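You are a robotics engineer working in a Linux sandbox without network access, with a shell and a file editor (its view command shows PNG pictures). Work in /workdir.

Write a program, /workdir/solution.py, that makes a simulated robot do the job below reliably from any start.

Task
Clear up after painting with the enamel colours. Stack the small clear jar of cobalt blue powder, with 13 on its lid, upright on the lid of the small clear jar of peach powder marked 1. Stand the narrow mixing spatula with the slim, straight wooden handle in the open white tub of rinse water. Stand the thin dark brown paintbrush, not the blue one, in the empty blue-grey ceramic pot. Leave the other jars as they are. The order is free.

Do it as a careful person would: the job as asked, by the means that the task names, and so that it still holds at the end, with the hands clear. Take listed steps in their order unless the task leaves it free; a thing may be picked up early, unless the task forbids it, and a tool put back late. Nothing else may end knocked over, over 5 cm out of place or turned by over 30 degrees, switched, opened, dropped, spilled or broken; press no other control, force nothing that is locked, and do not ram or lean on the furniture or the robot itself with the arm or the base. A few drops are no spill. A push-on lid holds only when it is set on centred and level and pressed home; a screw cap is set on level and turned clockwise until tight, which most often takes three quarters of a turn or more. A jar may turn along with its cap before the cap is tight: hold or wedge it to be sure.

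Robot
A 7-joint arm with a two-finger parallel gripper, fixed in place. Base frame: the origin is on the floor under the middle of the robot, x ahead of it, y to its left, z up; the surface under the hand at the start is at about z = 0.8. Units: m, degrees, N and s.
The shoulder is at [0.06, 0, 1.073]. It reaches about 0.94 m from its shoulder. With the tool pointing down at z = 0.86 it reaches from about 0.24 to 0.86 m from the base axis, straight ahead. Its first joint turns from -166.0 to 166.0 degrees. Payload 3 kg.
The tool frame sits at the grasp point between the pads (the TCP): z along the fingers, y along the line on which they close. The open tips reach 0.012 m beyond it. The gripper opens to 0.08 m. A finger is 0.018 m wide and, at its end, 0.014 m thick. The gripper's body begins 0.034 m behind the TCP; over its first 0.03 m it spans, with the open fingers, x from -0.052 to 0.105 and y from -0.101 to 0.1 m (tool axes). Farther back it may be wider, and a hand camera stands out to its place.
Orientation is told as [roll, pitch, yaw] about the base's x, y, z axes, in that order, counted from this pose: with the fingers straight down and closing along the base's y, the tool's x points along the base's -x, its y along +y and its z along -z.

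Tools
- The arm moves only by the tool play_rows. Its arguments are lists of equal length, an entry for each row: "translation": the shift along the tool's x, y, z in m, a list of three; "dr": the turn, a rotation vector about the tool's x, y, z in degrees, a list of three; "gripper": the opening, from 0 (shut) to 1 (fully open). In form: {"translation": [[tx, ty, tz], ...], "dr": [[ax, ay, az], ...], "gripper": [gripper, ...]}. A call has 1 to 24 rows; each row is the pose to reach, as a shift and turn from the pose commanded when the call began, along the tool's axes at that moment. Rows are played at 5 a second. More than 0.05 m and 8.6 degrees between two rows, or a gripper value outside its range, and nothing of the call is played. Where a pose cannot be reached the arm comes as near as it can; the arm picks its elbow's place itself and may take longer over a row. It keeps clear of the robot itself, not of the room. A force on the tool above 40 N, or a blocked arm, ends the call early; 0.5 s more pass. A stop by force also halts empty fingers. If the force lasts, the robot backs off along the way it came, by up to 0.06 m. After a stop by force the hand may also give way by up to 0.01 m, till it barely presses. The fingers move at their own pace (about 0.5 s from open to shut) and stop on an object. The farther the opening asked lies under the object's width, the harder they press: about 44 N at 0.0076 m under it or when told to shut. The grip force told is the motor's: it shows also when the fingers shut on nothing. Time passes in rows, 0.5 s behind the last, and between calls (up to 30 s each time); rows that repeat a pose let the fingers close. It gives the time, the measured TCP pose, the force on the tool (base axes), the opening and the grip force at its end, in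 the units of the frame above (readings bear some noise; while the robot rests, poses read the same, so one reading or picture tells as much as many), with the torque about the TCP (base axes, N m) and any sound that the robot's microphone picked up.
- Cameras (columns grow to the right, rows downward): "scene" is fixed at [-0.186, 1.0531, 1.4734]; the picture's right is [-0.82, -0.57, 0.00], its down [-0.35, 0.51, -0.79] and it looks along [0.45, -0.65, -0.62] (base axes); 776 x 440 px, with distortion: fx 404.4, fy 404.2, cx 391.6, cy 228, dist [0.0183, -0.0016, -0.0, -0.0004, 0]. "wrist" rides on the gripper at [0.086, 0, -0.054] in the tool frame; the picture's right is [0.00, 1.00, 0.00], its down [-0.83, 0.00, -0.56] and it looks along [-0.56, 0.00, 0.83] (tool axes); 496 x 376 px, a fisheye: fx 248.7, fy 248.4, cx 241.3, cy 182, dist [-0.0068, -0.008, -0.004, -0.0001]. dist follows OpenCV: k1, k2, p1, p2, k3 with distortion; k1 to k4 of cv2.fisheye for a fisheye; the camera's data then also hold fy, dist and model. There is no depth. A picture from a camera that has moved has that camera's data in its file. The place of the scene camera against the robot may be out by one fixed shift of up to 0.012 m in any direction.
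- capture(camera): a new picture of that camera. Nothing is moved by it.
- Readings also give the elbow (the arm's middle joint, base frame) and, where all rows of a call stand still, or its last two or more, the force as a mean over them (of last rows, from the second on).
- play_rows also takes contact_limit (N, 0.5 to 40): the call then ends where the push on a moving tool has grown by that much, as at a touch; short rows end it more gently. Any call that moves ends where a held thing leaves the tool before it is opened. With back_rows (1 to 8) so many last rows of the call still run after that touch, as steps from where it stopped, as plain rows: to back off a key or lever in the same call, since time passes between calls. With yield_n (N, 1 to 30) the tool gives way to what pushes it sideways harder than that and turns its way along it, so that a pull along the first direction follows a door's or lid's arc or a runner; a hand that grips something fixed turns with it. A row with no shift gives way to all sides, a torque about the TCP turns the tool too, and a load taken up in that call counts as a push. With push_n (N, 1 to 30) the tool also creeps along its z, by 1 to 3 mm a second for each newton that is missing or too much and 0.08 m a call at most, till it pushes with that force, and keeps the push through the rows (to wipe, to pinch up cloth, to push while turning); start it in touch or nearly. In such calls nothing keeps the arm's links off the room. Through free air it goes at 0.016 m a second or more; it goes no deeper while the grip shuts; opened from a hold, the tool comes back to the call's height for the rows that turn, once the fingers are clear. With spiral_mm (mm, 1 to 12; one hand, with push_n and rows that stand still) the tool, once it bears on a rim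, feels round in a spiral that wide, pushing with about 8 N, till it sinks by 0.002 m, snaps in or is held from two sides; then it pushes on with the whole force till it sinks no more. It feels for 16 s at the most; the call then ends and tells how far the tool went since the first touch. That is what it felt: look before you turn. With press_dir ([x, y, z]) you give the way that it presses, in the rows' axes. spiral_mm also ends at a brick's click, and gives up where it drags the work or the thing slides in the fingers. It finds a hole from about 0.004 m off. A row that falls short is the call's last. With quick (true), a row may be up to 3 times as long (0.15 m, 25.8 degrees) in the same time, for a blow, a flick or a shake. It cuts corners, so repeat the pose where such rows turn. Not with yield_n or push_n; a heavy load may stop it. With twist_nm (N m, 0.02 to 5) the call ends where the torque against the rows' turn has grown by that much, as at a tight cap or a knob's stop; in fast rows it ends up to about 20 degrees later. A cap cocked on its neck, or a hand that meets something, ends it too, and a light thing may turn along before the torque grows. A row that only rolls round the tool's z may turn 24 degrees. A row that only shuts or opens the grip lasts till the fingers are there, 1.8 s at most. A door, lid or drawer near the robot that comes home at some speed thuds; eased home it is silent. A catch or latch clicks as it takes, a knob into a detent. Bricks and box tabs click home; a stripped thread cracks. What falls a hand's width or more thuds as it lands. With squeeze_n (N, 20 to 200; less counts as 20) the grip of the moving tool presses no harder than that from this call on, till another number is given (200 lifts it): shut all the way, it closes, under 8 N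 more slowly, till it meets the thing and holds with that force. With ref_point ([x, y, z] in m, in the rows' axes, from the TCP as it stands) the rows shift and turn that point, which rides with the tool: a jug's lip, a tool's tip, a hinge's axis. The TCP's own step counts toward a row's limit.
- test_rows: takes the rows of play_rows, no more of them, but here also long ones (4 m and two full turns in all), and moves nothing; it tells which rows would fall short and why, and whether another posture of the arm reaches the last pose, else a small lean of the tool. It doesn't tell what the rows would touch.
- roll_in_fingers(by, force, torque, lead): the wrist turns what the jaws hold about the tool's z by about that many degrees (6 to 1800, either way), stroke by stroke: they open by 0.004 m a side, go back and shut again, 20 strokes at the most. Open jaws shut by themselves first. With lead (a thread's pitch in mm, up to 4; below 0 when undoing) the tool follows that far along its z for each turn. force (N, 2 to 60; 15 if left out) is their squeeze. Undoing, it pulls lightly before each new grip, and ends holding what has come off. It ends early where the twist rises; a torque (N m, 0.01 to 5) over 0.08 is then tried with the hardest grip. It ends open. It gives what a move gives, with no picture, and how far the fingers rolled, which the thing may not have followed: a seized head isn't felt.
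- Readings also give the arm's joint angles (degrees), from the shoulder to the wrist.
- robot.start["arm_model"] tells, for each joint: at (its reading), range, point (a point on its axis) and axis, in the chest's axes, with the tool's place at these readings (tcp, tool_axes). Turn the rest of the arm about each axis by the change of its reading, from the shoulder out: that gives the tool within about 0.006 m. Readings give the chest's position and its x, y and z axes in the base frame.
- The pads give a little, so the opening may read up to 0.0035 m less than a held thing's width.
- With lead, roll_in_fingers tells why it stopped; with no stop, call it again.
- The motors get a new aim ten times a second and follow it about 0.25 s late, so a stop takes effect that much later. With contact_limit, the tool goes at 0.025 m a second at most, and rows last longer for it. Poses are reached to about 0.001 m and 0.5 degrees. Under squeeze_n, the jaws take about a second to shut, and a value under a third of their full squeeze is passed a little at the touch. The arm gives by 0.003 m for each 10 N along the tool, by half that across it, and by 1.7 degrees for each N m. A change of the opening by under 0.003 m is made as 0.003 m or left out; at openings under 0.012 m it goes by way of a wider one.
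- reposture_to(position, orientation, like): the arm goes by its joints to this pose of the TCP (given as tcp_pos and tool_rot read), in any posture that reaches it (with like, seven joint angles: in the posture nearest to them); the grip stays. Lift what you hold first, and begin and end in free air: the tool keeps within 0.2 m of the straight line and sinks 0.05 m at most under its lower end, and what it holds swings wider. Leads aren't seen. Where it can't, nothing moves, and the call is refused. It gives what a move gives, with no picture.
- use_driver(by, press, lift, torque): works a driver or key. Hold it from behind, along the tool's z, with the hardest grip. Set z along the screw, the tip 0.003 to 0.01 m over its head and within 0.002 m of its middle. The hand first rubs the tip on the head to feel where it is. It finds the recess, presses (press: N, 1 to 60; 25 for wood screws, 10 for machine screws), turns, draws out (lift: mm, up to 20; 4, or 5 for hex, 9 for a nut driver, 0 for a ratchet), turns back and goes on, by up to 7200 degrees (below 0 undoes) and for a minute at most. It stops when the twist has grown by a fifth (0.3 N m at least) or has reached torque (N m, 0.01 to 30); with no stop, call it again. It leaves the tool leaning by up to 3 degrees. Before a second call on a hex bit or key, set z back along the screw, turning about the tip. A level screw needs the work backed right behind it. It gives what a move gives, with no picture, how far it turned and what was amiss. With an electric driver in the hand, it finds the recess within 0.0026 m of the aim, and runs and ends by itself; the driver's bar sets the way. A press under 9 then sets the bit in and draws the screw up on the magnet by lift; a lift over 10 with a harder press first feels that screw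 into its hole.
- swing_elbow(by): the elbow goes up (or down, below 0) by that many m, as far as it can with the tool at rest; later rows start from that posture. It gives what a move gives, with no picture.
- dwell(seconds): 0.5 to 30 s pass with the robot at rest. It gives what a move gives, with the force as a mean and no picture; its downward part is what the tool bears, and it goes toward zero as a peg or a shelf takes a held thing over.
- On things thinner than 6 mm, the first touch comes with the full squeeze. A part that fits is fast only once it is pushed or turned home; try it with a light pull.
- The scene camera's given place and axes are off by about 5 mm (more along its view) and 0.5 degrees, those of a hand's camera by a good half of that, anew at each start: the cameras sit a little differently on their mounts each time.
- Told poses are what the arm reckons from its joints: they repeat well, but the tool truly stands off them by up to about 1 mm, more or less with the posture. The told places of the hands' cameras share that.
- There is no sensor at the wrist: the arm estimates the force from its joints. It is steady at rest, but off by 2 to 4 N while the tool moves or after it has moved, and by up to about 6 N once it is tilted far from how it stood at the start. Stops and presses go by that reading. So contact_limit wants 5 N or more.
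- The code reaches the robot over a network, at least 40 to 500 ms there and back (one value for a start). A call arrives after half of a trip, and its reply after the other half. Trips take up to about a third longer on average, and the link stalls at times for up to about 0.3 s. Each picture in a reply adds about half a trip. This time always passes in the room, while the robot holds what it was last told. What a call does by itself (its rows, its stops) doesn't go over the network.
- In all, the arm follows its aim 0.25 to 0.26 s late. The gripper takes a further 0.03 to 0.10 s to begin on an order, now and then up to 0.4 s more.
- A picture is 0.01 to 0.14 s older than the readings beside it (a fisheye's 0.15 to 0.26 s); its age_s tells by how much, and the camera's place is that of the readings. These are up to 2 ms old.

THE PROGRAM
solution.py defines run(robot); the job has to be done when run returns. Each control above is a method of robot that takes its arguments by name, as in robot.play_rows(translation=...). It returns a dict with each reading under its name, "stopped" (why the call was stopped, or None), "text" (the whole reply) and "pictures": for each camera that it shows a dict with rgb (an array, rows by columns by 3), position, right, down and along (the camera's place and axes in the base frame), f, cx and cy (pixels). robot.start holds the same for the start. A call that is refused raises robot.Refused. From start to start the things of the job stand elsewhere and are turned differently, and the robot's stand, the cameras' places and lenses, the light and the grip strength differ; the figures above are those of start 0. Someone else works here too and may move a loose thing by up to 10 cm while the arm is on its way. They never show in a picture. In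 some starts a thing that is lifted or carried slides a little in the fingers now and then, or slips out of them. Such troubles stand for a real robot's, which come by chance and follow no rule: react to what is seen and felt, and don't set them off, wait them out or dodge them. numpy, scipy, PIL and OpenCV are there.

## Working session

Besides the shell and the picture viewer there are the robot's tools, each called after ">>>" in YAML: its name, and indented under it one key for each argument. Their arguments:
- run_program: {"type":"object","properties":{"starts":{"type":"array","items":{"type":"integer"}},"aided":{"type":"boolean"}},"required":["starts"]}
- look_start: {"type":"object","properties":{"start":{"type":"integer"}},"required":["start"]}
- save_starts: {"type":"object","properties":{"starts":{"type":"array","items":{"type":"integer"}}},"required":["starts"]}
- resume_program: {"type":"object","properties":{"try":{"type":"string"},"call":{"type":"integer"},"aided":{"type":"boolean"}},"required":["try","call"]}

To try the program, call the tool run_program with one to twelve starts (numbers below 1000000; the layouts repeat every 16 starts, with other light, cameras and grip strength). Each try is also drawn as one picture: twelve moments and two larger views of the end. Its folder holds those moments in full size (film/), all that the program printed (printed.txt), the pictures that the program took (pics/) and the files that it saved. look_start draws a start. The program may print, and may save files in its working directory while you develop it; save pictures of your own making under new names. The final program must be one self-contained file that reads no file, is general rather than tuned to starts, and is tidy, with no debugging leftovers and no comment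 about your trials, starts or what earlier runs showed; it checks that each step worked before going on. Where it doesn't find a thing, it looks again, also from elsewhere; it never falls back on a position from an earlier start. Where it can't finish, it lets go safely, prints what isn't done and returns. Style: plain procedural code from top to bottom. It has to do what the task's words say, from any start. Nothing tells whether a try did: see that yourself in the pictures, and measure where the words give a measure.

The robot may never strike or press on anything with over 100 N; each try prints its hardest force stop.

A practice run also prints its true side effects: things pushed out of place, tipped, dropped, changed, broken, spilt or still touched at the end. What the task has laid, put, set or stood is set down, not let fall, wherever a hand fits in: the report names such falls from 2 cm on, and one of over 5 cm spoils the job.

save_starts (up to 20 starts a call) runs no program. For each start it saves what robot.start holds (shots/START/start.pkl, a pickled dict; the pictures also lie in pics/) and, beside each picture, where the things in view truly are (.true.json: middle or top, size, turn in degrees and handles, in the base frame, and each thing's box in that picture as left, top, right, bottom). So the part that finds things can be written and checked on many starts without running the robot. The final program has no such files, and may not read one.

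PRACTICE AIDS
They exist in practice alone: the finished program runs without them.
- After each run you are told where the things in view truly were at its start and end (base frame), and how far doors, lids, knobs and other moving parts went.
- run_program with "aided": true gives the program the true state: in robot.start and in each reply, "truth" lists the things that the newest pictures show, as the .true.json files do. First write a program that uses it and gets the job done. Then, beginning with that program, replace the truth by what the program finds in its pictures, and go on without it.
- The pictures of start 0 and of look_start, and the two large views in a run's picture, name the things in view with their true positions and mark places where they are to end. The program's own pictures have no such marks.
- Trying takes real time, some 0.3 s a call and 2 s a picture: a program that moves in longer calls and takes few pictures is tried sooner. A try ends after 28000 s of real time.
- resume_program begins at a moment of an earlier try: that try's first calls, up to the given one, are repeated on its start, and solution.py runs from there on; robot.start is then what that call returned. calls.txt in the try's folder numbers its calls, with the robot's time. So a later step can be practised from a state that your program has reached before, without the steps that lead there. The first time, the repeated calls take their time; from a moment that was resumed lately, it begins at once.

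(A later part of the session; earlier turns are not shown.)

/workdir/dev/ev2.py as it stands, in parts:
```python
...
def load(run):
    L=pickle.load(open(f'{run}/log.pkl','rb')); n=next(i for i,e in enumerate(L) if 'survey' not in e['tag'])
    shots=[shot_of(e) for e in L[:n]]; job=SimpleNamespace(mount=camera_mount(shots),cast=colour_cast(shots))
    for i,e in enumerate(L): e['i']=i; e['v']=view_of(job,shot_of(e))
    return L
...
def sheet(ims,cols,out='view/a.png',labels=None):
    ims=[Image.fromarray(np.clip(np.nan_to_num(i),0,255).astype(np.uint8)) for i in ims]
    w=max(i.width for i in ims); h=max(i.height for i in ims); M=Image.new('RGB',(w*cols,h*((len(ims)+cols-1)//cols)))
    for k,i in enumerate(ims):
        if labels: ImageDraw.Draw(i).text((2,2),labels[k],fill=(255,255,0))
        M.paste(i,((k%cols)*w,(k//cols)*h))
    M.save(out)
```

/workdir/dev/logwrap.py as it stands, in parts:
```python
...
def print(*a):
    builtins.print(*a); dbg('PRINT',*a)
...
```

>>> run_program:
  starts: [130,131,134,135,139,141,147,152]
  aided: true

```text
start 130: the program ran to its end; ended at 510 s after 251 calls; force stops 0; side effects: none; picture: runs/024_start130/film.png
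truly, at the start (base frame, m): cobalt blue powder jar middle [0.611, 0.362, 0.809], turned -90.0 degrees; jar lid middle [0.533, 0.357, 0.815], turned -90.0 degrees; mixing spatula middle [0.354, 0.314, 0.804], turned -90.0 degrees; rinse water tub middle [0.819, 0.014, 0.844], turned 173.0 degrees; fine brush middle [0.585, 0.536, 0.803], turned -63.0 degrees; brush pot middle [0.463, 0.539, 0.842], turned 122.0 degrees; red paint pot lid middle [0.415, 0.09, 0.827], turned -90.0 degrees; leaf green paint pot lid middle [0.415, 0.034, 0.827], turned -90.0 degrees; sky blue paint pot lid middle [0.415, -0.022, 0.827], turned -90.0 degrees; red paint pot middle [0.415, 0.09, 0.815], turned -90.0 degrees; leaf green paint pot middle [0.415, 0.034, 0.815], turned -90.0 degrees; sky blue paint pot middle [0.415, -0.022, 0.815], turned -90.0 degrees; jar lid middle [0.527, 0.167, 0.815], turned -90.0 degrees; white mixing dish middle [0.55, 0.04, 0.81], turned -90.0 degrees; blue mixing dish middle [0.525, -0.025, 0.81], turned -90.0 degrees; jar lid middle [0.541, 0.203, 0.815], turned -90.0 degrees
truly, at the end (base frame, m): cobalt blue powder jar middle [0.533, 0.357, 0.829], turned -90.0 degrees; jar lid middle [0.533, 0.357, 0.815], turned -90.0 degrees; mixing spatula middle [0.822, 0.02, 0.858], turned -119.0 degrees; rinse water tub middle [0.819, 0.014, 0.844], turned 173.0 degrees; fine brush middle [0.454, 0.559, 0.883], turned 110.0 degrees; brush pot middle [0.463, 0.539, 0.842], turned 122.0 degrees; clear flux jar lid middle [0.54, 0.665, 0.839], turned -90.0 degrees; jar lid middle [0.533, 0.357, 0.834], turned -90.0 degrees; clear flux jar middle [0.54, 0.665, 0.821], turned -90.0 degrees; eraser middle [0.615, 0.612, 0.805], turned -28.0 degrees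; peach powder jar middle [0.533, 0.357, 0.809], turned -90.0 degrees; jar lid middle [0.571, 0.357, 0.815], turned -90.0 degrees; olive green powder jar middle [0.571, 0.357, 0.809], turned -90.0 degrees; jar lid middle [0.531, 0.317, 0.815], turned -90.0 degrees; graphite box lid middle [0.678, 0.535, 0.809], turned -96.0 degrees; jar lid middle [0.57, 0.318, 0.815], turned -90.0 degrees
truly, parts that move: timer dial turns from 0 (shut) to 300 (open) degrees: 0 at the start, 0 to 0 on the way, 0 at the end; timer start key slides from 0 (shut) to 2 (open) mm: -0 at the start, -0 to -0 on the way, -0 at the end; scale power key slides from 0 (shut) to 2 (open) mm: -0 at the start, -0 to -0 on the way, -0 at the end; scale tare key slides from 0 (shut) to 2 (open) mm: -0 at the start, -0 to -0 on the way, -0 at the end; pencil tin lid turns from 0 (shut) to 110 (open) degrees: -0 at the start, -0 to -0 on the way, -0 at the end; pipette bulb slides from 0 (shut) to 3 (open) mm: -0 at the start, -0 to -0 on the way, -0 at the end
All three steps are done and checked.

start 131: the program ran to its end; ended at 445 s after 250 calls; force stops 0; side effects: dish white was pushed out of place; picture: runs/024_start131/film.png
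truly, at the start (base frame, m): cobalt blue powder jar middle [0.561, 0.262, 0.809], turned -90.0 degrees; jar lid middle [0.483, 0.257, 0.815], turned -90.0 degrees; mixing spatula middle [0.338, 0.337, 0.804], turned 178.0 degrees; rinse water tub middle [0.729, -0.082, 0.844], turned -171.0 degrees; fine brush middle [0.535, 0.436, 0.803], turned -63.0 degrees; brush pot middle [0.356, 0.449, 0.842], turned -56.0 degrees; sky blue paint pot lid middle [0.365, -0.122, 0.827], turned -90.0 degrees; leaf green paint pot lid middle [0.365, -0.066, 0.827], turned -90.0 degrees; blue mixing dish middle [0.475, -0.125, 0.81], turned -90.0 degrees; red paint pot lid middle [0.365, -0.01, 0.827], turned -90.0 degrees; white mixing dish middle [0.5, -0.06, 0.81], turned -90.0 degrees; sky blue paint pot middle [0.365, -0.122, 0.815], turned -90.0 degrees; leaf green paint pot middle [0.365, -0.066, 0.815], turned -90.0 degrees; red paint pot middle [0.365, -0.01, 0.815], turned -90.0 degrees; scale tare key middle [0.451, -0.248, 0.815], slid to -0.0 (shut 0.0, open 0.002); jar lid middle [0.477, 0.067, 0.815], turned -90.0 degrees
truly, at the end (base frame, m): cobalt blue powder jar middle [0.483, 0.257, 0.829], turned -90.0 degrees; jar lid middle [0.483, 0.257, 0.815], turned -90.0 degrees; mixing spatula middle [0.732, -0.076, 0.858], turned -125.0 degrees; rinse water tub middle [0.729, -0.082, 0.844], turned -171.0 degrees; fine brush middle [0.346, 0.468, 0.883], turned 117.0 degrees; brush pot middle [0.356, 0.449, 0.842], turned -56.0 degrees; clear flux jar lid middle [0.49, 0.565, 0.839], turned -90.0 degrees; clear flux jar middle [0.49, 0.565, 0.821], turned -90.0 degrees; jar lid middle [0.483, 0.257, 0.834], turned -90.0 degrees; eraser middle [0.565, 0.512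, 0.805], turned -28.0 degrees; steel burnisher middle [0.382, 0.649, 0.808], turned -80.0 degrees; peach powder jar middle [0.483, 0.257, 0.809], turned -90.0 degrees; jar lid middle [0.521, 0.257, 0.815], turned -90.0 degrees; jar lid middle [0.481, 0.217, 0.815], turned -90.0 degrees; olive green powder jar middle [0.521, 0.257, 0.809], turned -90.0 degrees; yellow powder jar middle [0.481, 0.217, 0.809], turned -90.0 degrees
truly, parts that move: scale tare key slides from 0 (shut) to 2 (open) mm: -0 at the start, -0 to -0 on the way, -0 at the end; timer dial turns from 0 (shut) to 300 (open) degrees: 0 at the start, 0 to 0 on the way, 0 at the end; timer start key slides from 0 (shut) to 2 (open) mm: -0 at the start, -0 to -0 on the way, -0 at the end; scale power key slides from 0 (shut) to 2 (open) mm: -0 at the start, -0 to -0 on the way, -0 at the end; pencil tin lid turns from 0 (shut) to 110 (open) degrees: -0 at the start, -0 to -0 on the way, -0 at the end; sprayer button slides from 0 (shut) to 4 (open) mm: -0 at the start, -0 to -0 on the way, -0 at the end; pipette bulb slides from 0 (shut) to 3 (open) mm: -0 at the start, -0 to -0 on the way, -0 at the end
All three steps are done and checked.

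start 134: the program ran to its end; ended at 460 s after 253 calls; force stops 0; side effects: none; picture: runs/024_start134/film.png
truly, at the start (base frame, m): jar lid middle [0.533, 0.307, 0.815], turned -90.0 degrees; mixing spatula middle [0.437, 0.349, 0.804], turned -119.0 degrees; rinse water tub middle [0.646, -0.007, 0.844], turned -6.0 degrees; fine brush middle [0.585, 0.486, 0.803], turned -63.0 degrees; brush pot middle [0.408, 0.483, 0.842], turned -4.0 degrees; sky blue paint pot lid middle [0.415, -0.072, 0.827], turned -90.0 degrees; leaf green paint pot lid middle [0.415, -0.016, 0.827], turned -90.0 degrees; scale tare key middle [0.501, -0.198, 0.815], slid to -0.0 (shut 0.0, open 0.002); sky blue paint pot middle [0.415, -0.072, 0.815], turned -90.0 degrees; blue mixing dish middle [0.525, -0.075, 0.81], turned -90.0 degrees; leaf green paint pot middle [0.415, -0.016, 0.815], turned -90.0 degrees; pocket scale middle [0.455, -0.23, 0.809], turned -90.0 degrees; red paint pot lid middle [0.415, 0.04, 0.827], turned -90.0 degrees; white mixing dish middle [0.55, -0.01, 0.81], turned -90.0 degrees; scale power key middle [0.501, -0.262, 0.815], slid to -0.0 (shut 0.0, open 0.002); red paint pot middle [0.415, 0.04, 0.815], turned -90.0 degrees
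truly, at the end (base frame, m): cobalt blue powder jar middle [0.533, 0.307, 0.829], turned -90.0 degrees; jar lid middle [0.533, 0.307, 0.815], turned -90.0 degrees; mixing spatula middle [0.632, -0.029, 0.891], turned -121.0 degrees; rinse water tub middle [0.646, -0.007, 0.844], turned -6.0 degrees; fine brush middle [0.401, 0.504, 0.883], turned 112.0 degrees; brush pot middle [0.408, 0.483, 0.842], turned -4.0 degrees; clear flux jar lid middle [0.54, 0.615, 0.839], turned -90.0 degrees; jar lid middle [0.533, 0.307, 0.834], turned -90.0 degrees; clear flux jar middle [0.54, 0.615, 0.821], turned -90.0 degrees; peach powder jar middle [0.533, 0.307, 0.809], turned -90.0 degrees; eraser middle [0.615, 0.562, 0.805], turned -28.0 degrees; jar lid middle [0.571, 0.306, 0.815], turned -90.0 degrees; jar lid middle [0.531, 0.267, 0.815], turned -90.0 degrees; steel burnisher middle [0.432, 0.699, 0.808], turned -80.0 degrees; yellow powder jar middle [0.531, 0.267, 0.809], turned -90.0 degrees; powder spoon middle [0.4, 0.201, 0.803], turned -86.0 degrees
truly, parts that move: scale tare key slides from 0 (shut) to 2 (open) mm: -0 at the start, -0 to -0 on the way, -0 at the end; scale power key slides from 0 (shut) to 2 (open) mm: -0 at the start, -0 to -0 on the way, -0 at the end
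All three steps are done and checked.

start 135: the program ran to its end; ended at 487 s after 264 calls; force stops 0; side effects: none; picture: runs/024_start135/film.png
truly, at the start (base frame, m): cobalt blue powder jar middle [0.561, 0.362, 0.809], turned -90.0 degrees; jar lid middle [0.483, 0.357, 0.815], turned -90.0 degrees; mixing spatula middle [0.414, 0.268, 0.804], turned 114.0 degrees; rinse water tub middle [0.584, 0.033, 0.844], turned -67.0 degrees; fine brush middle [0.535, 0.536, 0.803], turned -63.0 degrees; brush pot middle [0.437, 0.513, 0.842], turned -5.0 degrees; powder spoon middle [0.35, 0.251, 0.803], turned -86.0 degrees; jar lid middle [0.481, 0.317, 0.815], turned -90.0 degrees; peach powder jar middle [0.483, 0.357, 0.809], turned -90.0 degrees; jar lid middle [0.481, 0.279, 0.815], turned -90.0 degrees; yellow powder jar middle [0.481, 0.317, 0.809], turned -90.0 degrees; jar lid middle [0.521, 0.357, 0.815], turned -90.0 degrees; orange powder jar middle [0.481, 0.279, 0.809], turned -90.0 degrees; jar lid middle [0.52, 0.318, 0.815], turned -90.0 degrees; jar lid middle [0.481, 0.24, 0.815], turned -90.0 degrees; olive green powder jar middle [0.521, 0.357, 0.809], turned -90.0 degrees
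truly, at the end (base frame, m): cobalt blue powder jar middle [0.484, 0.356, 0.829], turned -90.0 degrees; jar lid middle [0.483, 0.357, 0.815], turned -90.0 degrees; mixing spatula middle [0.587, 0.039, 0.858], turned -119.0 degrees; rinse water tub middle [0.584, 0.033, 0.844], turned -66.0 degrees; fine brush middle [0.43, 0.534, 0.883], turned 109.0 degrees; brush pot middle [0.437, 0.513, 0.842], turned -5.0 degrees; clear flux jar lid middle [0.49, 0.665, 0.839], turned -90.0 degrees; jar lid middle [0.484, 0.356, 0.834], turned -90.0 degrees; clear flux jar middle [0.49, 0.665, 0.821], turned -90.0 degrees; jar lid middle [0.522, 0.356, 0.815], turned -90.0 degrees; peach powder jar middle [0.483, 0.357, 0.809], turned -90.0 degrees; eraser middle [0.565, 0.612, 0.805], turned -28.0 degrees; olive green powder jar middle [0.522, 0.356, 0.809], turned -90.0 degrees; jar lid middle [0.481, 0.317, 0.815], turned -90.0 degrees; graphite box lid middle [0.628, 0.535, 0.809], turned -96.0 degrees; jar lid middle [0.52, 0.318, 0.815], turned -90.0 degrees
truly, parts that move: pencil tin lid turns from 0 (shut) to 110 (open) degrees: -0 at the start, -0 to -0 on the way, -0 at the end; scale tare key slides from 0 (shut) to 2 (open) mm: -0 at the start, -0 to -0 on the way, -0 at the end; scale power key slides from 0 (shut) to 2 (open) mm: -0 at the start, -0 to -0 on the way, -0 at the end; pipette bulb slides from 0 (shut) to 3 (open) mm: -0 at the start, -0 to -0 on the way, -0 at the end
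All three steps are done and checked.

start 139: the program ran to its end; ended at 541 s after 312 calls; force stops 0; side effects: none; picture: runs/024_start139/film.png
truly, at the start (base frame, m): jar lid middle [0.195, 0.629, 0.815], turned -45.0 degrees; mixing spatula middle [0.343, 0.392, 0.804], turned -39.0 degrees; rinse water tub middle [0.501, 0.506, 0.844], turned -164.0 degrees; fine brush middle [0.105, 0.793, 0.803], turned -18.0 degrees; brush pot middle [0.035, 0.624, 0.842], turned -124.0 degrees; powder spoon middle [0.176, 0.46, 0.803], turned -41.0 degrees; red paint pot lid middle [0.301, 0.357, 0.827], turned -45.0 degrees; red paint pot middle [0.301, 0.357, 0.815], turned -45.0 degrees; jar lid middle [0.249, 0.572, 0.815], turned -45.0 degrees; jar lid middle [0.276, 0.545, 0.815], turned -45.0 degrees; jar lid middle [0.222, 0.6, 0.815], turned -45.0 degrees; orange powder jar middle [0.249, 0.572, 0.809], turned -45.0 degrees; red powder jar middle [0.276, 0.545, 0.809], turned -45.0 degrees; jar lid middle [0.326, 0.491, 0.815], turned -45.0 degrees; jar lid middle [0.31, 0.526, 0.815], turned -45.0 degrees; leaf green paint pot lid middle [0.34, 0.317, 0.827], turned -45.0 degrees
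truly, at the end (base frame, m): cobalt blue powder jar middle [0.194, 0.63, 0.829], turned -45.0 degrees; jar lid middle [0.195, 0.629, 0.815], turned -45.0 degrees; mixing spatula middle [0.499, 0.513, 0.858], turned -71.0 degrees; rinse water tub middle [0.501, 0.506, 0.844], turned -164.0 degrees; fine brush middle [0.017, 0.636, 0.883], turned 149.0 degrees; brush pot middle [0.035, 0.624, 0.842], turned -124.0 degrees; jar lid middle [0.194, 0.63, 0.834], turned -45.0 degrees; jar lid middle [0.222, 0.6, 0.815], turned -45.0 degrees; jar lid middle [0.223, 0.656, 0.815], turned -45.0 degrees; yellow powder jar middle [0.222, 0.6, 0.809], turned -45.0 degrees; powder spoon middle [0.176, 0.46, 0.803], turned -41.0 degrees; clear flux jar lid middle [-0.018, 0.852, 0.839], turned -45.0 degrees; jar lid middle [0.249, 0.628, 0.815], turned -45.0 degrees; jar lid middle [0.249, 0.572, 0.815], turned -45.0 degrees; leaf green powder jar middle [0.249, 0.628, 0.809], turned -45.0 degrees; orange powder jar middle [0.249, 0.572, 0.809], turned -45.0 degrees
truly, parts that move: timer dial turns from 0 (shut) to 300 (open) degrees: 0 at the start, 0 to 0 on the way, 0 at the end; timer start key slides from 0 (shut) to 2 (open) mm: -0 at the start, -0 to -0 on the way, -0 at the end; scale power key slides from 0 (shut) to 2 (open) mm: -0 at the start, -0 to -0 on the way, -0 at the end; scale tare key slides from 0 (shut) to 2 (open) mm: -0 at the start, -0 to -0 on the way, -0 at the end; pencil tin lid turns from 0 (shut) to 110 (open) degrees: -0 at the start, -0 to -0 on the way, -0 at the end
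All three steps are done and checked.

start 141: the program ran to its end; ended at 588 s after 274 calls; force stops 0; side effects: none; picture: runs/024_start141/film.png
truly, at the start (base frame, m): cobalt blue powder jar middle [0.212, 0.653, 0.809], turned -45.0 degrees; jar lid middle [0.16, 0.594, 0.815], turned -45.0 degrees; mixing spatula middle [0.329, 0.335, 0.804], turned 139.0 degrees; rinse water tub middle [0.56, 0.509, 0.844], turned -26.0 degrees; fine brush middle [0.07, 0.757, 0.803], turned -18.0 degrees; brush pot middle [0.001, 0.524, 0.842], turned 131.0 degrees; red paint pot lid middle [0.265, 0.322, 0.827], turned -45.0 degrees; leaf green paint pot lid middle [0.305, 0.282, 0.827], turned -45.0 degrees; sky blue paint pot lid middle [0.344, 0.243, 0.827], turned -45.0 degrees; red paint pot middle [0.265, 0.322, 0.815], turned -45.0 degrees; leaf green paint pot middle [0.305, 0.282, 0.815], turned -45.0 degrees; sky blue paint pot middle [0.344, 0.243, 0.815], turned -45.0 degrees; jar lid middle [0.291, 0.455, 0.815], turned -45.0 degrees; white mixing dish middle [0.396, 0.382, 0.81], turned -45.0 degrees; blue mixing dish middle [0.424, 0.318, 0.81], turned -45.0 degrees; pink powder jar middle [0.291, 0.455, 0.809], turned -45.0 degrees
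truly, at the end (base frame, m): cobalt blue powder jar middle [0.159, 0.594, 0.829], turned -45.0 degrees; jar lid middle [0.16, 0.594, 0.815], turned -45.0 degrees; mixing spatula middle [0.558, 0.516, 0.86], turned -73.0 degrees; rinse water tub middle [0.56, 0.509, 0.844], turned -26.0 degrees; fine brush middle [-0.019, 0.534, 0.883], turned 156.0 degrees; brush pot middle [0.001, 0.524, 0.842], turned 131.0 degrees; jar lid middle [0.159, 0.594, 0.834], turned -45.0 degrees; powder spoon middle [0.14, 0.425, 0.803], turned -41.0 degrees; jar lid middle [0.187, 0.565, 0.815], turned -45.0 degrees; peach powder jar middle [0.16, 0.594, 0.809], turned -45.0 degrees; yellow powder jar middle [0.187, 0.565, 0.809], turned -45.0 degrees; jar lid middle [0.187, 0.621, 0.815], turned -45.0 degrees; jar lid middle [0.214, 0.537, 0.815], turned -45.0 degrees; jar lid middle [0.214, 0.592, 0.815], turned -45.0 degrees; olive green powder jar middle [0.187, 0.621, 0.809], turned -45.0 degrees; orange powder jar middle [0.214, 0.537, 0.809], turned -45.0 degrees
truly, parts that move: timer dial turns from 0 (shut) to 300 (open) degrees: 0 at the start, 0 to 0 on the way, 0 at the end; timer start key slides from 0 (shut) to 2 (open) mm: -0 at the start, -0 to -0 on the way, -0 at the end; scale power key slides from 0 (shut) to 2 (open) mm: -0 at the start, -0 to -0 on the way, -0 at the end; scale tare key slides from 0 (shut) to 2 (open) mm: -0 at the start, -0 to -0 on the way, -0 at the end; pencil tin lid turns from 0 (shut) to 110 (open) degrees: -0 at the start, -0 to -0 on the way, -0 at the end; pipette bulb slides from 0 (shut) to 3 (open) mm: -0 at the start, -0 to -0 on the way, -0 at the end
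All three steps are done and checked.

start 147: the program ran to its end; ended at 450 s after 255 calls; force stops 0; side effects: none; picture: runs/024_start147/film.png
truly, at the start (base frame, m): cobalt blue powder jar middle [0.561, 0.262, 0.809], turned -90.0 degrees; jar lid middle [0.483, 0.257, 0.815], turned -90.0 degrees; mixing spatula middle [0.338, 0.337, 0.804], turned 178.0 degrees; rinse water tub middle [0.729, -0.082, 0.844], turned -171.0 degrees; fine brush middle [0.535, 0.436, 0.803], turned -63.0 degrees; brush pot middle [0.356, 0.449, 0.842], turned -56.0 degrees; steel burnisher middle [0.382, 0.649, 0.808], turned -80.0 degrees
truly, at the end (base frame, m): cobalt blue powder jar middle [0.483, 0.256, 0.829], turned -90.0 degrees; jar lid middle [0.482, 0.256, 0.815], turned -90.0 degrees; mixing spatula middle [0.712, -0.104, 0.889], turned -116.0 degrees; rinse water tub middle [0.729, -0.082, 0.844], turned -171.0 degrees; fine brush middle [0.345, 0.468, 0.883], turned 116.0 degrees; brush pot middle [0.356, 0.449, 0.842], turned -56.0 degrees; clear flux jar lid middle [0.49, 0.565, 0.839], turned -90.0 degrees; clear flux jar middle [0.49, 0.565, 0.821], turned -90.0 degrees; jar lid middle [0.483, 0.256, 0.834], turned -90.0 degrees; eraser middle [0.565, 0.512, 0.805], turned -28.0 degrees; steel burnisher middle [0.382, 0.649, 0.808], turned -80.0 degrees; peach powder jar middle [0.482, 0.256, 0.809], turned -90.0 degrees; jar lid middle [0.521, 0.257, 0.815], turned -90.0 degrees; jar lid middle [0.481, 0.217, 0.815], turned -90.0 degrees; olive green powder jar middle [0.521, 0.257, 0.809], turned -90.0 degrees; yellow powder jar middle [0.481, 0.217, 0.809], turned -90.0 degrees
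truly, parts that move: scale power key slides from 0 (shut) to 2 (open) mm: -0 at the start, -0 to -0 on the way, -0 at the end; scale tare key slides from 0 (shut) to 2 (open) mm: -0 at the start, -0 to -0 on the way, -0 at the end; timer start key slides from 0 (shut) to 2 (open) mm: -0 at the start, -0 to -0 on the way, -0 at the end; timer dial turns from 0 (shut) to 300 (open) degrees: 0 at the start, 0 to 0 on the way, 0 at the end; pencil tin lid turns from 0 (shut) to 110 (open) degrees: -0 at the start, -0 to -0 on the way, -0 at the end; pipette bulb slides from 0 (shut) to 3 (open) mm: -0 at the start, -0 to -0 on the way, -0 at the end
All three steps are done and checked.

start 152: the program ran to its end; ended at 768 s after 527 calls; force stops 0; side effects: jar tipped; picture: runs/024_start152/film.png
truly, at the start (base frame, m): jar lid middle [0.16, 0.594, 0.815], turned -45.0 degrees; mixing spatula middle [0.12, 0.4, 0.804], turned -47.0 degrees; rinse water tub middle [0.464, 0.468, 0.844], turned 151.0 degrees; fine brush middle [0.07, 0.757, 0.803], turned -18.0 degrees; brush pot middle [-0.017, 0.699, 0.842], turned 37.0 degrees; powder spoon middle [0.14, 0.425, 0.803], turned -41.0 degrees
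truly, at the end (base frame, m): cobalt blue powder jar middle [0.204, 0.645, 0.819], turned -42.0 degrees; jar lid middle [0.16, 0.594, 0.815], turned -45.0 degrees; mixing spatula middle [0.462, 0.474, 0.858], turned -72.0 degrees; rinse water tub middle [0.464, 0.468, 0.844], turned 151.0 degrees; fine brush middle [-0.036, 0.709, 0.883], turned 155.0 degrees; brush pot middle [-0.017, 0.699, 0.842], turned 37.0 degrees; clear flux jar lid middle [-0.053, 0.817, 0.839], turned -45.0 degrees; clear flux jar middle [-0.053, 0.817, 0.821], turned -45.0 degrees; eraser middle [0.037, 0.832, 0.805], turned 17.0 degrees; jar lid middle [0.187, 0.621, 0.815], turned -45.0 degrees; peach powder jar middle [0.16, 0.594, 0.809], turned -45.0 degrees; jar lid middle [0.206, 0.649, 0.823], turned -42.0 degrees; graphite box lid middle [0.136, 0.822, 0.809], turned -51.0 degrees; olive green powder jar middle [0.187, 0.621, 0.809], turned -45.0 degrees; jar lid middle [0.187, 0.565, 0.815], turned -45.0 degrees; blank white disc middle [-0.007, 0.891, 0.801], turned -45.0 degrees
truly, parts that move: timer dial turns from 0 (shut) to 300 (open) degrees: 0 at the start, 0 to 0 on the way, 0 at the end; timer start key slides from 0 (shut) to 2 (open) mm: -0 at the start, -0 to -0 on the way, -0 at the end; scale power key slides from 0 (shut) to 2 (open) mm: -0 at the start, -0 to -0 on the way, -0 at the end; scale tare key slides from 0 (shut) to 2 (open) mm: -0 at the start, -0 to -0 on the way, -0 at the end; pencil tin lid turns from 0 (shut) to 110 (open) degrees: -0 at the start, -0 to -0 on the way, -0 at the end
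The cobalt blue powder jar was not found.
The cobalt blue powder jar was not found.
Not done: stack jar 13 on jar 1.
```

```bash
cd /workdir && for s in 131 134 147; do echo == $s; grep -E "PRINT|END.*(spatula)|MOVED|FIND mixing|HOLD mixing|DIP mixing|>> (take_stick|insert|stick_stands|lay_back).*mixing|held mixing" runs/024_start$s/log.txt | cut -c1-200 | head -60; done
```

```text
== 131
    >> stick_stands ['mixing spatula'] False
      FIND mixing spatula [0.335  0.3367 0.806  0.2675 0.3392 0.806 ] err [-3.  -0.3  2.  -3.  -0.2  2. ]
      FIND mixing spatula [0.3358 0.3363 0.806  0.2683 0.3387 0.806 ] err [-2.2 -0.7  2.  -2.2 -0.6  2. ]
      FIND mixing spatula [0.3351 0.3372 0.806  0.2676 0.3396 0.806 ] err [-2.9  0.2  2.  -2.9  0.2  2. ]
      FIND mixing spatula [0.3353 0.3374 0.806  0.2678 0.34   0.806 ] err [-2.7  0.4  2.  -2.7  0.6  2. ]
      held mixing spatula [49.8  0.5 24.3] yaw 169.0 tilt 0 [0.8, 0.808]
      held mixing spatula [49.8  0.5 24.3] yaw 169.0 tilt 0 [0.8, 0.808]
      held mixing spatula [49.8  0.5 24.3] yaw 169.0 tilt 0 [0.8, 0.808]
      held mixing spatula [49.8  0.5 23.4] yaw 169.0 tilt 0 [0.825, 0.834]
      held mixing spatula [49.6  0.1 23.6] yaw 169.0 tilt 0 [0.966, 0.974]
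      held mixing spatula [48.4 -0.2 28. ] yaw -134.0 tilt 17 [0.947, 0.995]
PRINT fault drop mixing spatula [ 6.2200e-01 -2.7000e-02  9.9800e-01  4.5852e+01  1.7330e+00]
      MOVED mixing spatula [0.588, -0.062, 0.971] -134.0 -> [0.587, -0.065, 0.804] -133.0 0
    >> take_stick ['mixing spatula'] None
    >> stick_stands ['mixing spatula'] False
      FIND mixing spatula [ 0.5855 -0.0662  0.806   0.5397 -0.1158  0.806 ] err [-1.5 -1.2  2.  -1.3 -1.4  2. ]
      FIND mixing spatula [ 0.5855 -0.0673  0.806   0.5397 -0.1169  0.806 ] err [-1.5 -2.3  2.  -1.2 -2.5  2. ]
      FIND mixing spatula [ 0.5856 -0.0668  0.806   0.5398 -0.1164  0.806 ] err [-1.4 -1.8  2.  -1.2 -2.   2. ]
      FIND mixing spatula [ 0.5854 -0.0666  0.806   0.5395 -0.1161  0.806 ] err [-1.6 -1.6  2.  -1.5 -1.8  2. ]
      held mixing spatula [34.4  0.2 19.9] yaw -165.0 tilt 1 [0.799, 0.81]
      held mixing spatula [34.4  0.2 19.9] yaw -165.0 tilt 1 [0.799, 0.81]
      held mixing spatula [34.4  0.2 19.9] yaw -165.0 tilt 1 [0.799, 0.81]
      held mixing spatula [34.4 -0.4 19.5] yaw -165.0 tilt 1 [0.824, 0.835]
      held mixing spatula [34.3 -0.1 19.7] yaw -165.0 tilt 1 [0.964, 0.976]
    >> take_stick ['mixing spatula'] [14.9     0.1127]
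      held mixing spatula [34.4 -0.2 19.7] yaw -127.0 tilt 16 [0.957, 1.003]
      held mixing spatula [34.4 -0.2 19.7] yaw -127.0 tilt 16 [0.957, 1.003]
      held mixing spatula [35.1  0.1 20.5] yaw -127.0 tilt 76 [0.923, 1.056]
      held mixing spatula [35.5 -0.5 19.9] yaw -127.0 tilt 76 [0.923, 1.056]
      HOLD mixing spatula [18.      0.1112] true/err (16, array([-3.,  0.,  5.])) q 0.89
      held mixing spatula [34.2 -0.3 19.8] yaw -126.0 tilt 73 [0.908, 1.039]
      held mixing spatula [34.9 -0.1 19.4] yaw -126.0 tilt 73 [0.858, 0.99]
      held mixing spatula [34.9 -0.1 19.4] yaw -126.0 tilt 73 [0.858, 0.99]
      DIP mixing spatula [(0.8, 65), (0.37, 15)] True
      held mixing spatula [35.1 -0.5 20. ] yaw -126.0 tilt 73 [0.813, 0.945]
      held mixing spatula [34.5 -0.2 19.4] yaw -127.0 tilt 73 [0.801, 0.932]
    >> insert_stick ['mixing spatula'] True
      held mixing spatula [34.5 -0.3 19.4] yaw -127.0 tilt 73 [0.802, 0.933]
      MOVED mixing spatula [0.732, -0.08, 0.868] -127.0 -> [0.732, -0.076, 0.858] -125.0 56
    >> stick_stands ['mixing spatula'] True
PRINT fault drop jar [ 0.529  0.262  0.844 42.     0.   ]
      MOVED cobalt blue powder jar [0.527, 0.261, 0.837] -90.0 -> [0.527, 0.261, 0.829] -90.0 0
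      MOVED fine brush [0.352, 0.457, 0.893] 116.0 -> [0.346, 0.468, 0.883] 117.0 60
    >> stick_stands ['mixing spatula'] True
PRINT All three steps are done and checked.
END {'name': 'mixing spatula', 'centre': [0.732, -0.076, 0.858], 'size': [0.135, 0.01, 0.008], 'yaw': -125.0, 'tilt': 56, 'foot_top_z': [0.8, 0.916]}
== 134
    >> stick_stands ['mixing spatula'] False
      FIND mixing spatula [0.4358 0.3476 0.806  0.4032 0.2885 0.806 ] err [-1.2 -1.4  2.  -1.1 -1.5  2. ]
      FIND mixing spatula [0.4356 0.3464 0.806  0.403  0.2873 0.806 ] err [-1.4 -2.6  2.  -1.3 -2.6  2. ]
      FIND mixing spatula [0.4361 0.3462 0.806  0.4035 0.287  0.806 ] err [-0.9 -2.8  2.  -0.8 -2.9  2. ]
      FIND mixing spatula [0.436  0.346  0.806  0.4033 0.2869 0.806 ] err [-1.  -3.   2.  -0.9 -3.   2. ]
      held mixing spatula [27.2 -0.1 18.2] yaw -102.0 tilt 0 [0.8, 0.808]
      held mixing spatula [26.2  0.1 17.9] yaw -102.0 tilt 0 [0.8, 0.808]
      held mixing spatula [26.2  0.1 17.9] yaw -103.0 tilt 0 [0.8, 0.808]
      held mixing spatula [27.2 -0.2 18.6] yaw -103.0 tilt 0 [0.825, 0.833]
      held mixing spatula [26.9  0.  17.8] yaw -103.0 tilt 0 [0.966, 0.974]
      held mixing spatula [26.3  0.3 18.9] yaw -114.0 tilt 9 [0.961, 0.991]
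PRINT fault drop mixing spatula [ 0.523  0.143  0.992 66.341  5.974]
      MOVED mixing spatula [0.511, 0.117, 0.976] -114.0 -> [0.477, 0.126, 0.805] -115.0 90
      MOVED pink powder jar [0.528, 0.116, 0.809] -90.0 -> [0.525, 0.116, 0.809] -90.0 0
    >> take_stick ['mixing spatula'] None
    >> stick_stands ['mixing spatula'] False
      FIND mixing spatula [0.4763 0.1239 0.806  0.4481 0.0625 0.806 ] err [-0.7 -2.1  1.  -0.3 -2.3  1. ]
      FIND mixing spatula [0.4767 0.1247 0.806  0.4484 0.0634 0.806 ] err [-0.3 -1.3  1.  -0.  -1.5  1. ]
      FIND mixing spatula [0.4761 0.124  0.806  0.4479 0.0627 0.806 ] err [-0.9 -2.   1.  -0.6 -2.1  1. ]
      FIND mixing spatula [0.4768 0.1238 0.806  0.4489 0.0624 0.806 ] err [-0.2 -2.2  1.   0.4 -2.4  1. ]
      held mixing spatula [34.7  0.4 19.1] yaw -114.0 tilt 90 [0.8, 0.81]
      held mixing spatula [34.7  0.4 19.1] yaw -114.0 tilt 90 [0.8, 0.81]
      held mixing spatula [34.7  0.4 19.1] yaw -114.0 tilt 90 [0.8, 0.81]
      held mixing spatula [34.   0.3 20.4] yaw -114.0 tilt 90 [0.822, 0.835]
      held mixing spatula [34.   0.6 21. ] yaw -114.0 tilt 90 [0.962, 0.975]
    >> take_stick ['mixing spatula'] [14.8     0.1133]
      held mixing spatula [34.6 -0.2 21.5] yaw -120.0 tilt 90 [0.954, 1.003]
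      held mixing spatula [34.6 -0.2 21.5] yaw -120.0 tilt 90 [0.954, 1.003]
      held mixing spatula [34.7  0.5 22.3] yaw -120.0 tilt 90 [0.922, 1.056]
      held mixing spatula [34.7  0.5 22.3] yaw -120.0 tilt 90 [0.922, 1.056]
      HOLD mixing spatula [38.      0.1133] true/err (30, array([-12.,  -0.,  23.])) q 0.59
      held mixing spatula [34.3  0.2 23.2] yaw -120.0 tilt 90 [0.938, 1.054]
      held mixing spatula [34.9  0.2 24. ] yaw -120.0 tilt 90 [0.938, 1.053]
      HOLD mixing spatula [25.      0.1163] true/err (53, array([ 22.,  -0., -20.])) q 0.59
      held mixing spatula [35.3  0.4 23.5] yaw -121.0 tilt 90 [0.929, 1.058]
      held mixing spatula [35.3  0.4 23.5] yaw -121.0 tilt 90 [0.929, 1.058]
      HOLD mixing spatula [72.      0.1133] true/err (40, array([-60.,  -0.,  50.])) q 0.62
      held mixing spatula [35.4  0.3 23.4] yaw -121.0 tilt 90 [0.973, 1.03]
      held mixing spatula [34.8 -0.1 23. ] yaw -121.0 tilt 90 [0.922, 0.98]
      held mixing spatula [34.8 -0.1 23. ] yaw -121.0 tilt 90 [0.922, 0.98]
      DIP mixing spatula [(0.61, 58), (0.0, 0)] True
      held mixing spatula [35.2  0.4 23.8] yaw -121.0 tilt 90 [0.879, 0.936]
      held mixing spatula [37.  -0.2 14.6] yaw -121.0 tilt 90 [0.876, 0.909]
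    >> insert_stick ['mixing spatula'] True
      held mixing spatula [36.8 -0.5 15.4] yaw -121.0 tilt 90 [0.876, 0.909]
    >> stick_stands ['mixing spatula'] True
PRINT fault drop jar [ 0.551  0.31   0.844 46.     0.   ]
      MOVED cobalt blue powder jar [0.548, 0.308, 0.836] -90.0 -> [0.548, 0.307, 0.829] -90.0 0
      MOVED fine brush [0.404, 0.492, 0.893] 114.0 -> [0.401, 0.504, 0.883] 112.0 59
    >> stick_stands ['mixing spatula'] True
PRINT All three steps are done and checked.
END {'name': 'mixing spatula', 'centre': [0.632, -0.029, 0.891], 'size': [0.135, 0.01, 0.008], 'yaw': -121.0, 'tilt': 90, 'foot_top_z': [0.884, 0.898]}
== 147
    >> stick_stands ['mixing spatula'] False
      FIND mixing spatula [0.335  0.3367 0.806  0.2676 0.3394 0.806 ] err [-3.  -0.3  2.  -3.   0.   2. ]
      FIND mixing spatula [0.3359 0.336  0.806  0.2684 0.3386 0.806 ] err [-2.1 -1.   2.  -2.1 -0.8  2. ]
      FIND mixing spatula [0.3348 0.3373 0.806  0.2673 0.3396 0.806 ] err [-3.2  0.3  2.  -3.2  0.2  2. ]
      FIND mixing spatula [0.335  0.3377 0.806  0.2675 0.3403 0.806 ] err [-3.   0.7  2.  -3.   0.9  2. ]
      held mixing spatula [51.3  0.4 24.4] yaw 170.0 tilt 0 [0.8, 0.808]
      held mixing spatula [51.3  0.4 24.4] yaw 170.0 tilt 0 [0.8, 0.808]
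      held mixing spatula [51.3  0.4 24.4] yaw 170.0 tilt 0 [0.8, 0.808]
      held mixing spatula [50.3 -0.1 24.6] yaw 170.0 tilt 0 [0.825, 0.833]
      held mixing spatula [51.   0.3 24.2] yaw 170.0 tilt 0 [0.966, 0.974]
      held mixing spatula [49.8  0.2 27.4] yaw -139.0 tilt 15 [0.949, 0.993]
PRINT fault drop mixing spatula [6.0600e-01 1.0000e-03 9.9600e-01 4.1373e+01 2.7940e+00]
      MOVED mixing spatula [0.567, -0.032, 0.971] -139.0 -> [0.558, -0.036, 0.805] -128.0 90
    >> take_stick ['mixing spatula'] None
    >> stick_stands ['mixing spatula'] False
      FIND mixing spatula [ 0.5559 -0.0377  0.806   0.5142 -0.0907  0.806 ] err [-2.1 -1.7  1.  -2.2 -1.5  1. ]
      FIND mixing spatula [ 0.5562 -0.0387  0.806   0.5142 -0.0915  0.806 ] err [-1.8 -2.7  1.  -2.2 -2.3  1. ]
      FIND mixing spatula [ 0.5564 -0.0383  0.806   0.5143 -0.091   0.806 ] err [-1.6 -2.3  1.  -2.2 -1.8  1. ]
      FIND mixing spatula [ 0.5563 -0.0388  0.806   0.5141 -0.0915  0.806 ] err [-1.7 -2.8  1.  -2.4 -2.3  1. ]
      held mixing spatula [34.1  0.3 18.9] yaw -129.0 tilt 90 [0.8, 0.81]
      held mixing spatula [34.1  0.3 18.9] yaw -129.0 tilt 90 [0.8, 0.81]
      held mixing spatula [34.1  0.3 18.9] yaw -129.0 tilt 90 [0.8, 0.81]
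      held mixing spatula [34.5 -0.1 19.6] yaw -129.0 tilt 90 [0.825, 0.835]
      held mixing spatula [34.2 -0.1 19.3] yaw -129.0 tilt 90 [0.966, 0.976]
    >> take_stick ['mixing spatula'] [15.1001  0.1139]
      held mixing spatula [33.9  0.  18.9] yaw -127.0 tilt 90 [0.958, 1.004]
      held mixing spatula [34.7 -0.6 18.9] yaw -127.0 tilt 90 [0.958, 1.003]
      held mixing spatula [33.9  0.2 19.8] yaw -127.0 tilt 90 [0.925, 1.059]
      held mixing spatula [34.2  1.  19.3] yaw -127.0 tilt 90 [0.925, 1.058]
      HOLD mixing spatula [60.      0.1124] true/err (30, array([-45.,  -1.,  53.])) q 0.73
      held mixing spatula [34.9  0.2 19.1] yaw -127.0 tilt 90 [0.973, 1.05]
      held mixing spatula [34.9  0.2 19.1] yaw -127.0 tilt 90 [0.973, 1.05]
      HOLD mixing spatula [9.     0.1154] true/err (75, array([ 53.,  -0., -57.])) q 0.64
      held mixing spatula [34.1 -0.  19.7] yaw -128.0 tilt 90 [0.924, 1.058]
      held mixing spatula [34.1 -0.  19.7] yaw -128.0 tilt 90 [0.924, 1.059]
      HOLD mixing spatula [57.      0.1139] true/err (25, array([-41.,   0.,  56.])) q 0.80
      held mixing spatula [35.5  0.2 19.5] yaw -127.0 tilt 90 [0.954, 1.036]
      held mixing spatula [35.4  0.2 19.3] yaw -127.0 tilt 90 [0.904, 0.986]
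      held mixing spatula [35.4  0.2 19.3] yaw -127.0 tilt 90 [0.904, 0.986]
      DIP mixing spatula [(0.51, 67), (0.0, 0)] True
      held mixing spatula [35.2 -0.4 19.2] yaw -127.0 tilt 91 [0.86, 0.941]
      held mixing spatula [35.7  0.7 18.7] yaw -127.0 tilt 91 [0.86, 0.939]
    >> insert_stick ['mixing spatula'] True
      held mixing spatula [35.6 -0.3 18.9] yaw -127.0 tilt 90 [0.861, 0.941]
      MOVED mixing spatula [0.718, -0.1, 0.901] -127.0 -> [0.712, -0.104, 0.889] -116.0 177
    >> stick_stands ['mixing spatula'] True
PRINT fault drop jar [ 0.507  0.26   0.844 46.     0.   ]
      MOVED cobalt blue powder jar [0.506, 0.259, 0.836] -90.0 -> [0.507, 0.259, 0.829] -90.0 0
      MOVED fine brush [0.351, 0.457, 0.893] 115.0 -> [0.345, 0.468, 0.883] 116.0 60
    >> stick_stands ['mixing spatula'] True
PRINT All three steps are done and checked.
END {'name': 'mixing spatula', 'centre': [0.712, -0.104, 0.889], 'size': [0.135, 0.01, 0.008], 'yaw': -116.0, 'tilt': 177, 'foot_top_z': [0.882, 0.897]}
```

View /workdir/runs/024_start134/film.png

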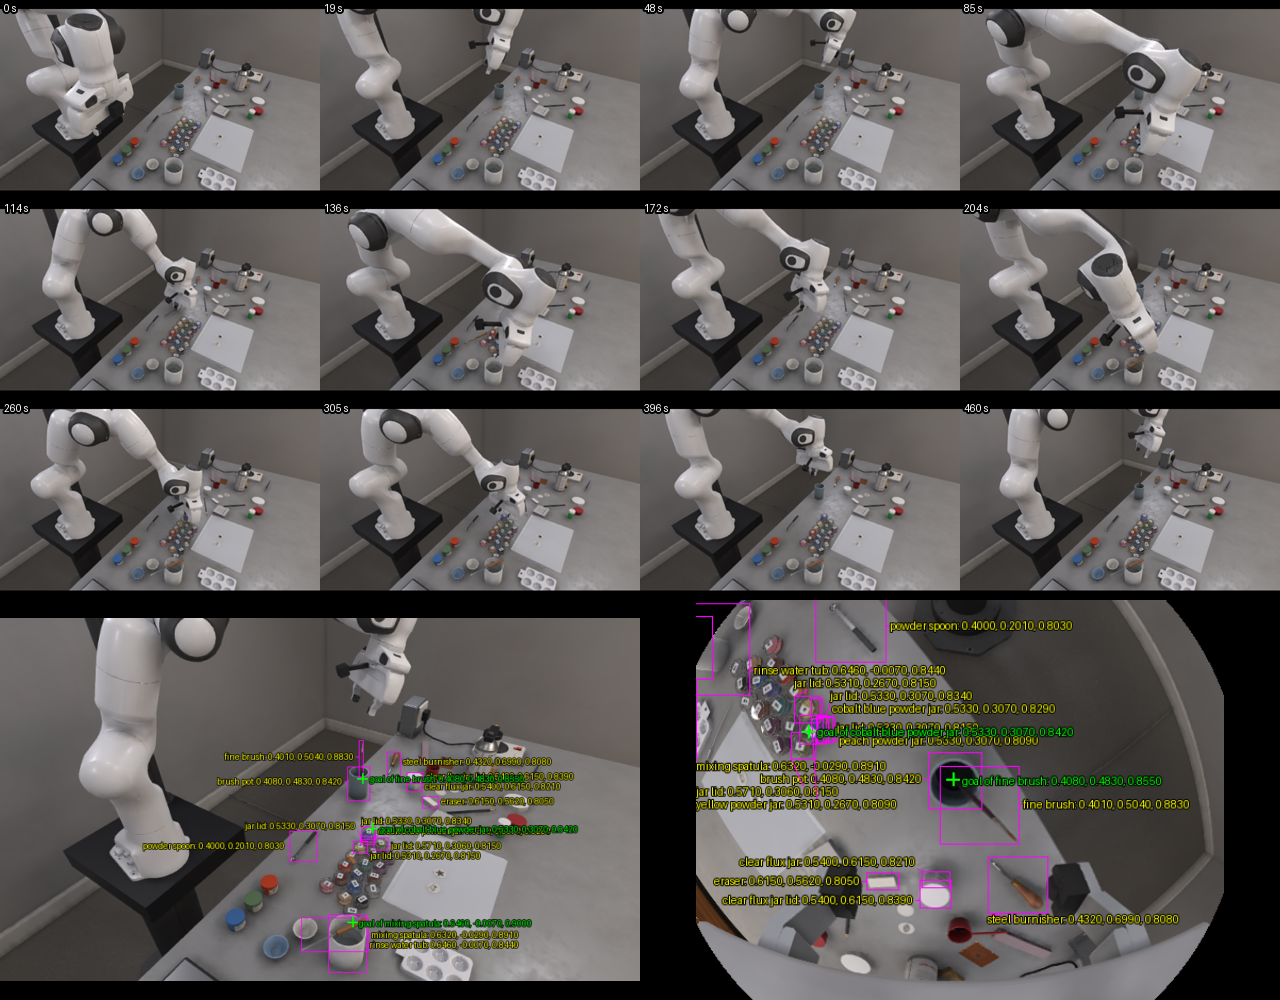

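```bash
cd /workdir && cat > dev/t12.py <<'E'
import sys; sys.path.insert(0,'dev')
from ev2 import *
ims=[];lab=[]
for run in ('runs/024_start134','runs/024_start147','runs/024_start131'):
    L=pickle.load(open(f'{run}/log.pkl','rb')); k=0
    for i,e in enumerate(L):
        if 'insert_stick' in e['tag'] and 'sight' not in e['tag'] and e['state']['finger_gap']>0.0055:
            print(run,i,e['tag'][-40:],e['state']['finger_gap'],e['state']['tool_rot'])
            ims.append(cv2.resize(e['pic']['rgb'][60:340,140:340],None,fx=1.6,fy=1.6)); lab.append(f'{run[-3:]} {i}')
sheet(ims,5,labels=lab)
E
python3 dev/t12.py; grep -h -A1 "take_stick:7[01][0-9]" runs/01[56]_*/log.txt | grep -o "g0.0[01][0-9]*/[3-9][0-9]" | cut -d/ -f1 | sort | uniq -c; cat dev/held.py; ls dev/held | head
```

```text
runs/024_start134 30 stand_stick:793/insert_stick:754 0.0072 [-0.1, -60.0, 59.7]
runs/024_start134 31 stand_stick:793/insert_stick:754 0.0072 [-0.2, -36.9, 59.7]
runs/024_start134 32 stand_stick:793/insert_stick:754 0.0072 [0.1, -49.7, 59.5]
runs/024_start134 33 stand_stick:793/insert_stick:763 0.0072 [-0.2, -3.0, 59.4]
runs/024_start147 30 stand_stick:793/insert_stick:754 0.007 [0.1, -60.2, 52.8]
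runs/024_start147 31 stand_stick:793/insert_stick:754 0.007 [-0.3, -15.2, 52.8]
runs/024_start147 32 stand_stick:793/insert_stick:754 0.007 [0.3, -65.2, 52.5]
runs/024_start147 33 stand_stick:793/insert_stick:763 0.007 [-0.1, -18.0, 52.9]
runs/024_start131 30 stand_stick:793/insert_stick:754 0.0094 [-0.1, -60.1, 53.2]
runs/024_start131 31 stand_stick:793/insert_stick:763 0.0094 [-0.3, -57.0, 53.4]
     15 g0.0050
     10 g0.0051
      3 g0.0089
     20 g0.0090
      2 g0.0092
from ev2 import *
ims=[];lab=[]
for run in sys.argv[1:]:
    L=pickle.load(open(f'{run}/log.pkl','rb'))
    for i,e in enumerate(L):
        if 'insert_stick' in e['tag']: ims.append(e['pic']['rgb']); lab.append(f'{run[-6:]} {i}')
sheet(ims[:12],4,labels=lab)
009_start47.pkl
009_start48.pkl
009_start57.pkl
010_start49.pkl
010_start50.pkl
010_start51.pkl
010_start52.pkl
010_start53.pkl
010_start54.pkl
010_start55.pkl
```

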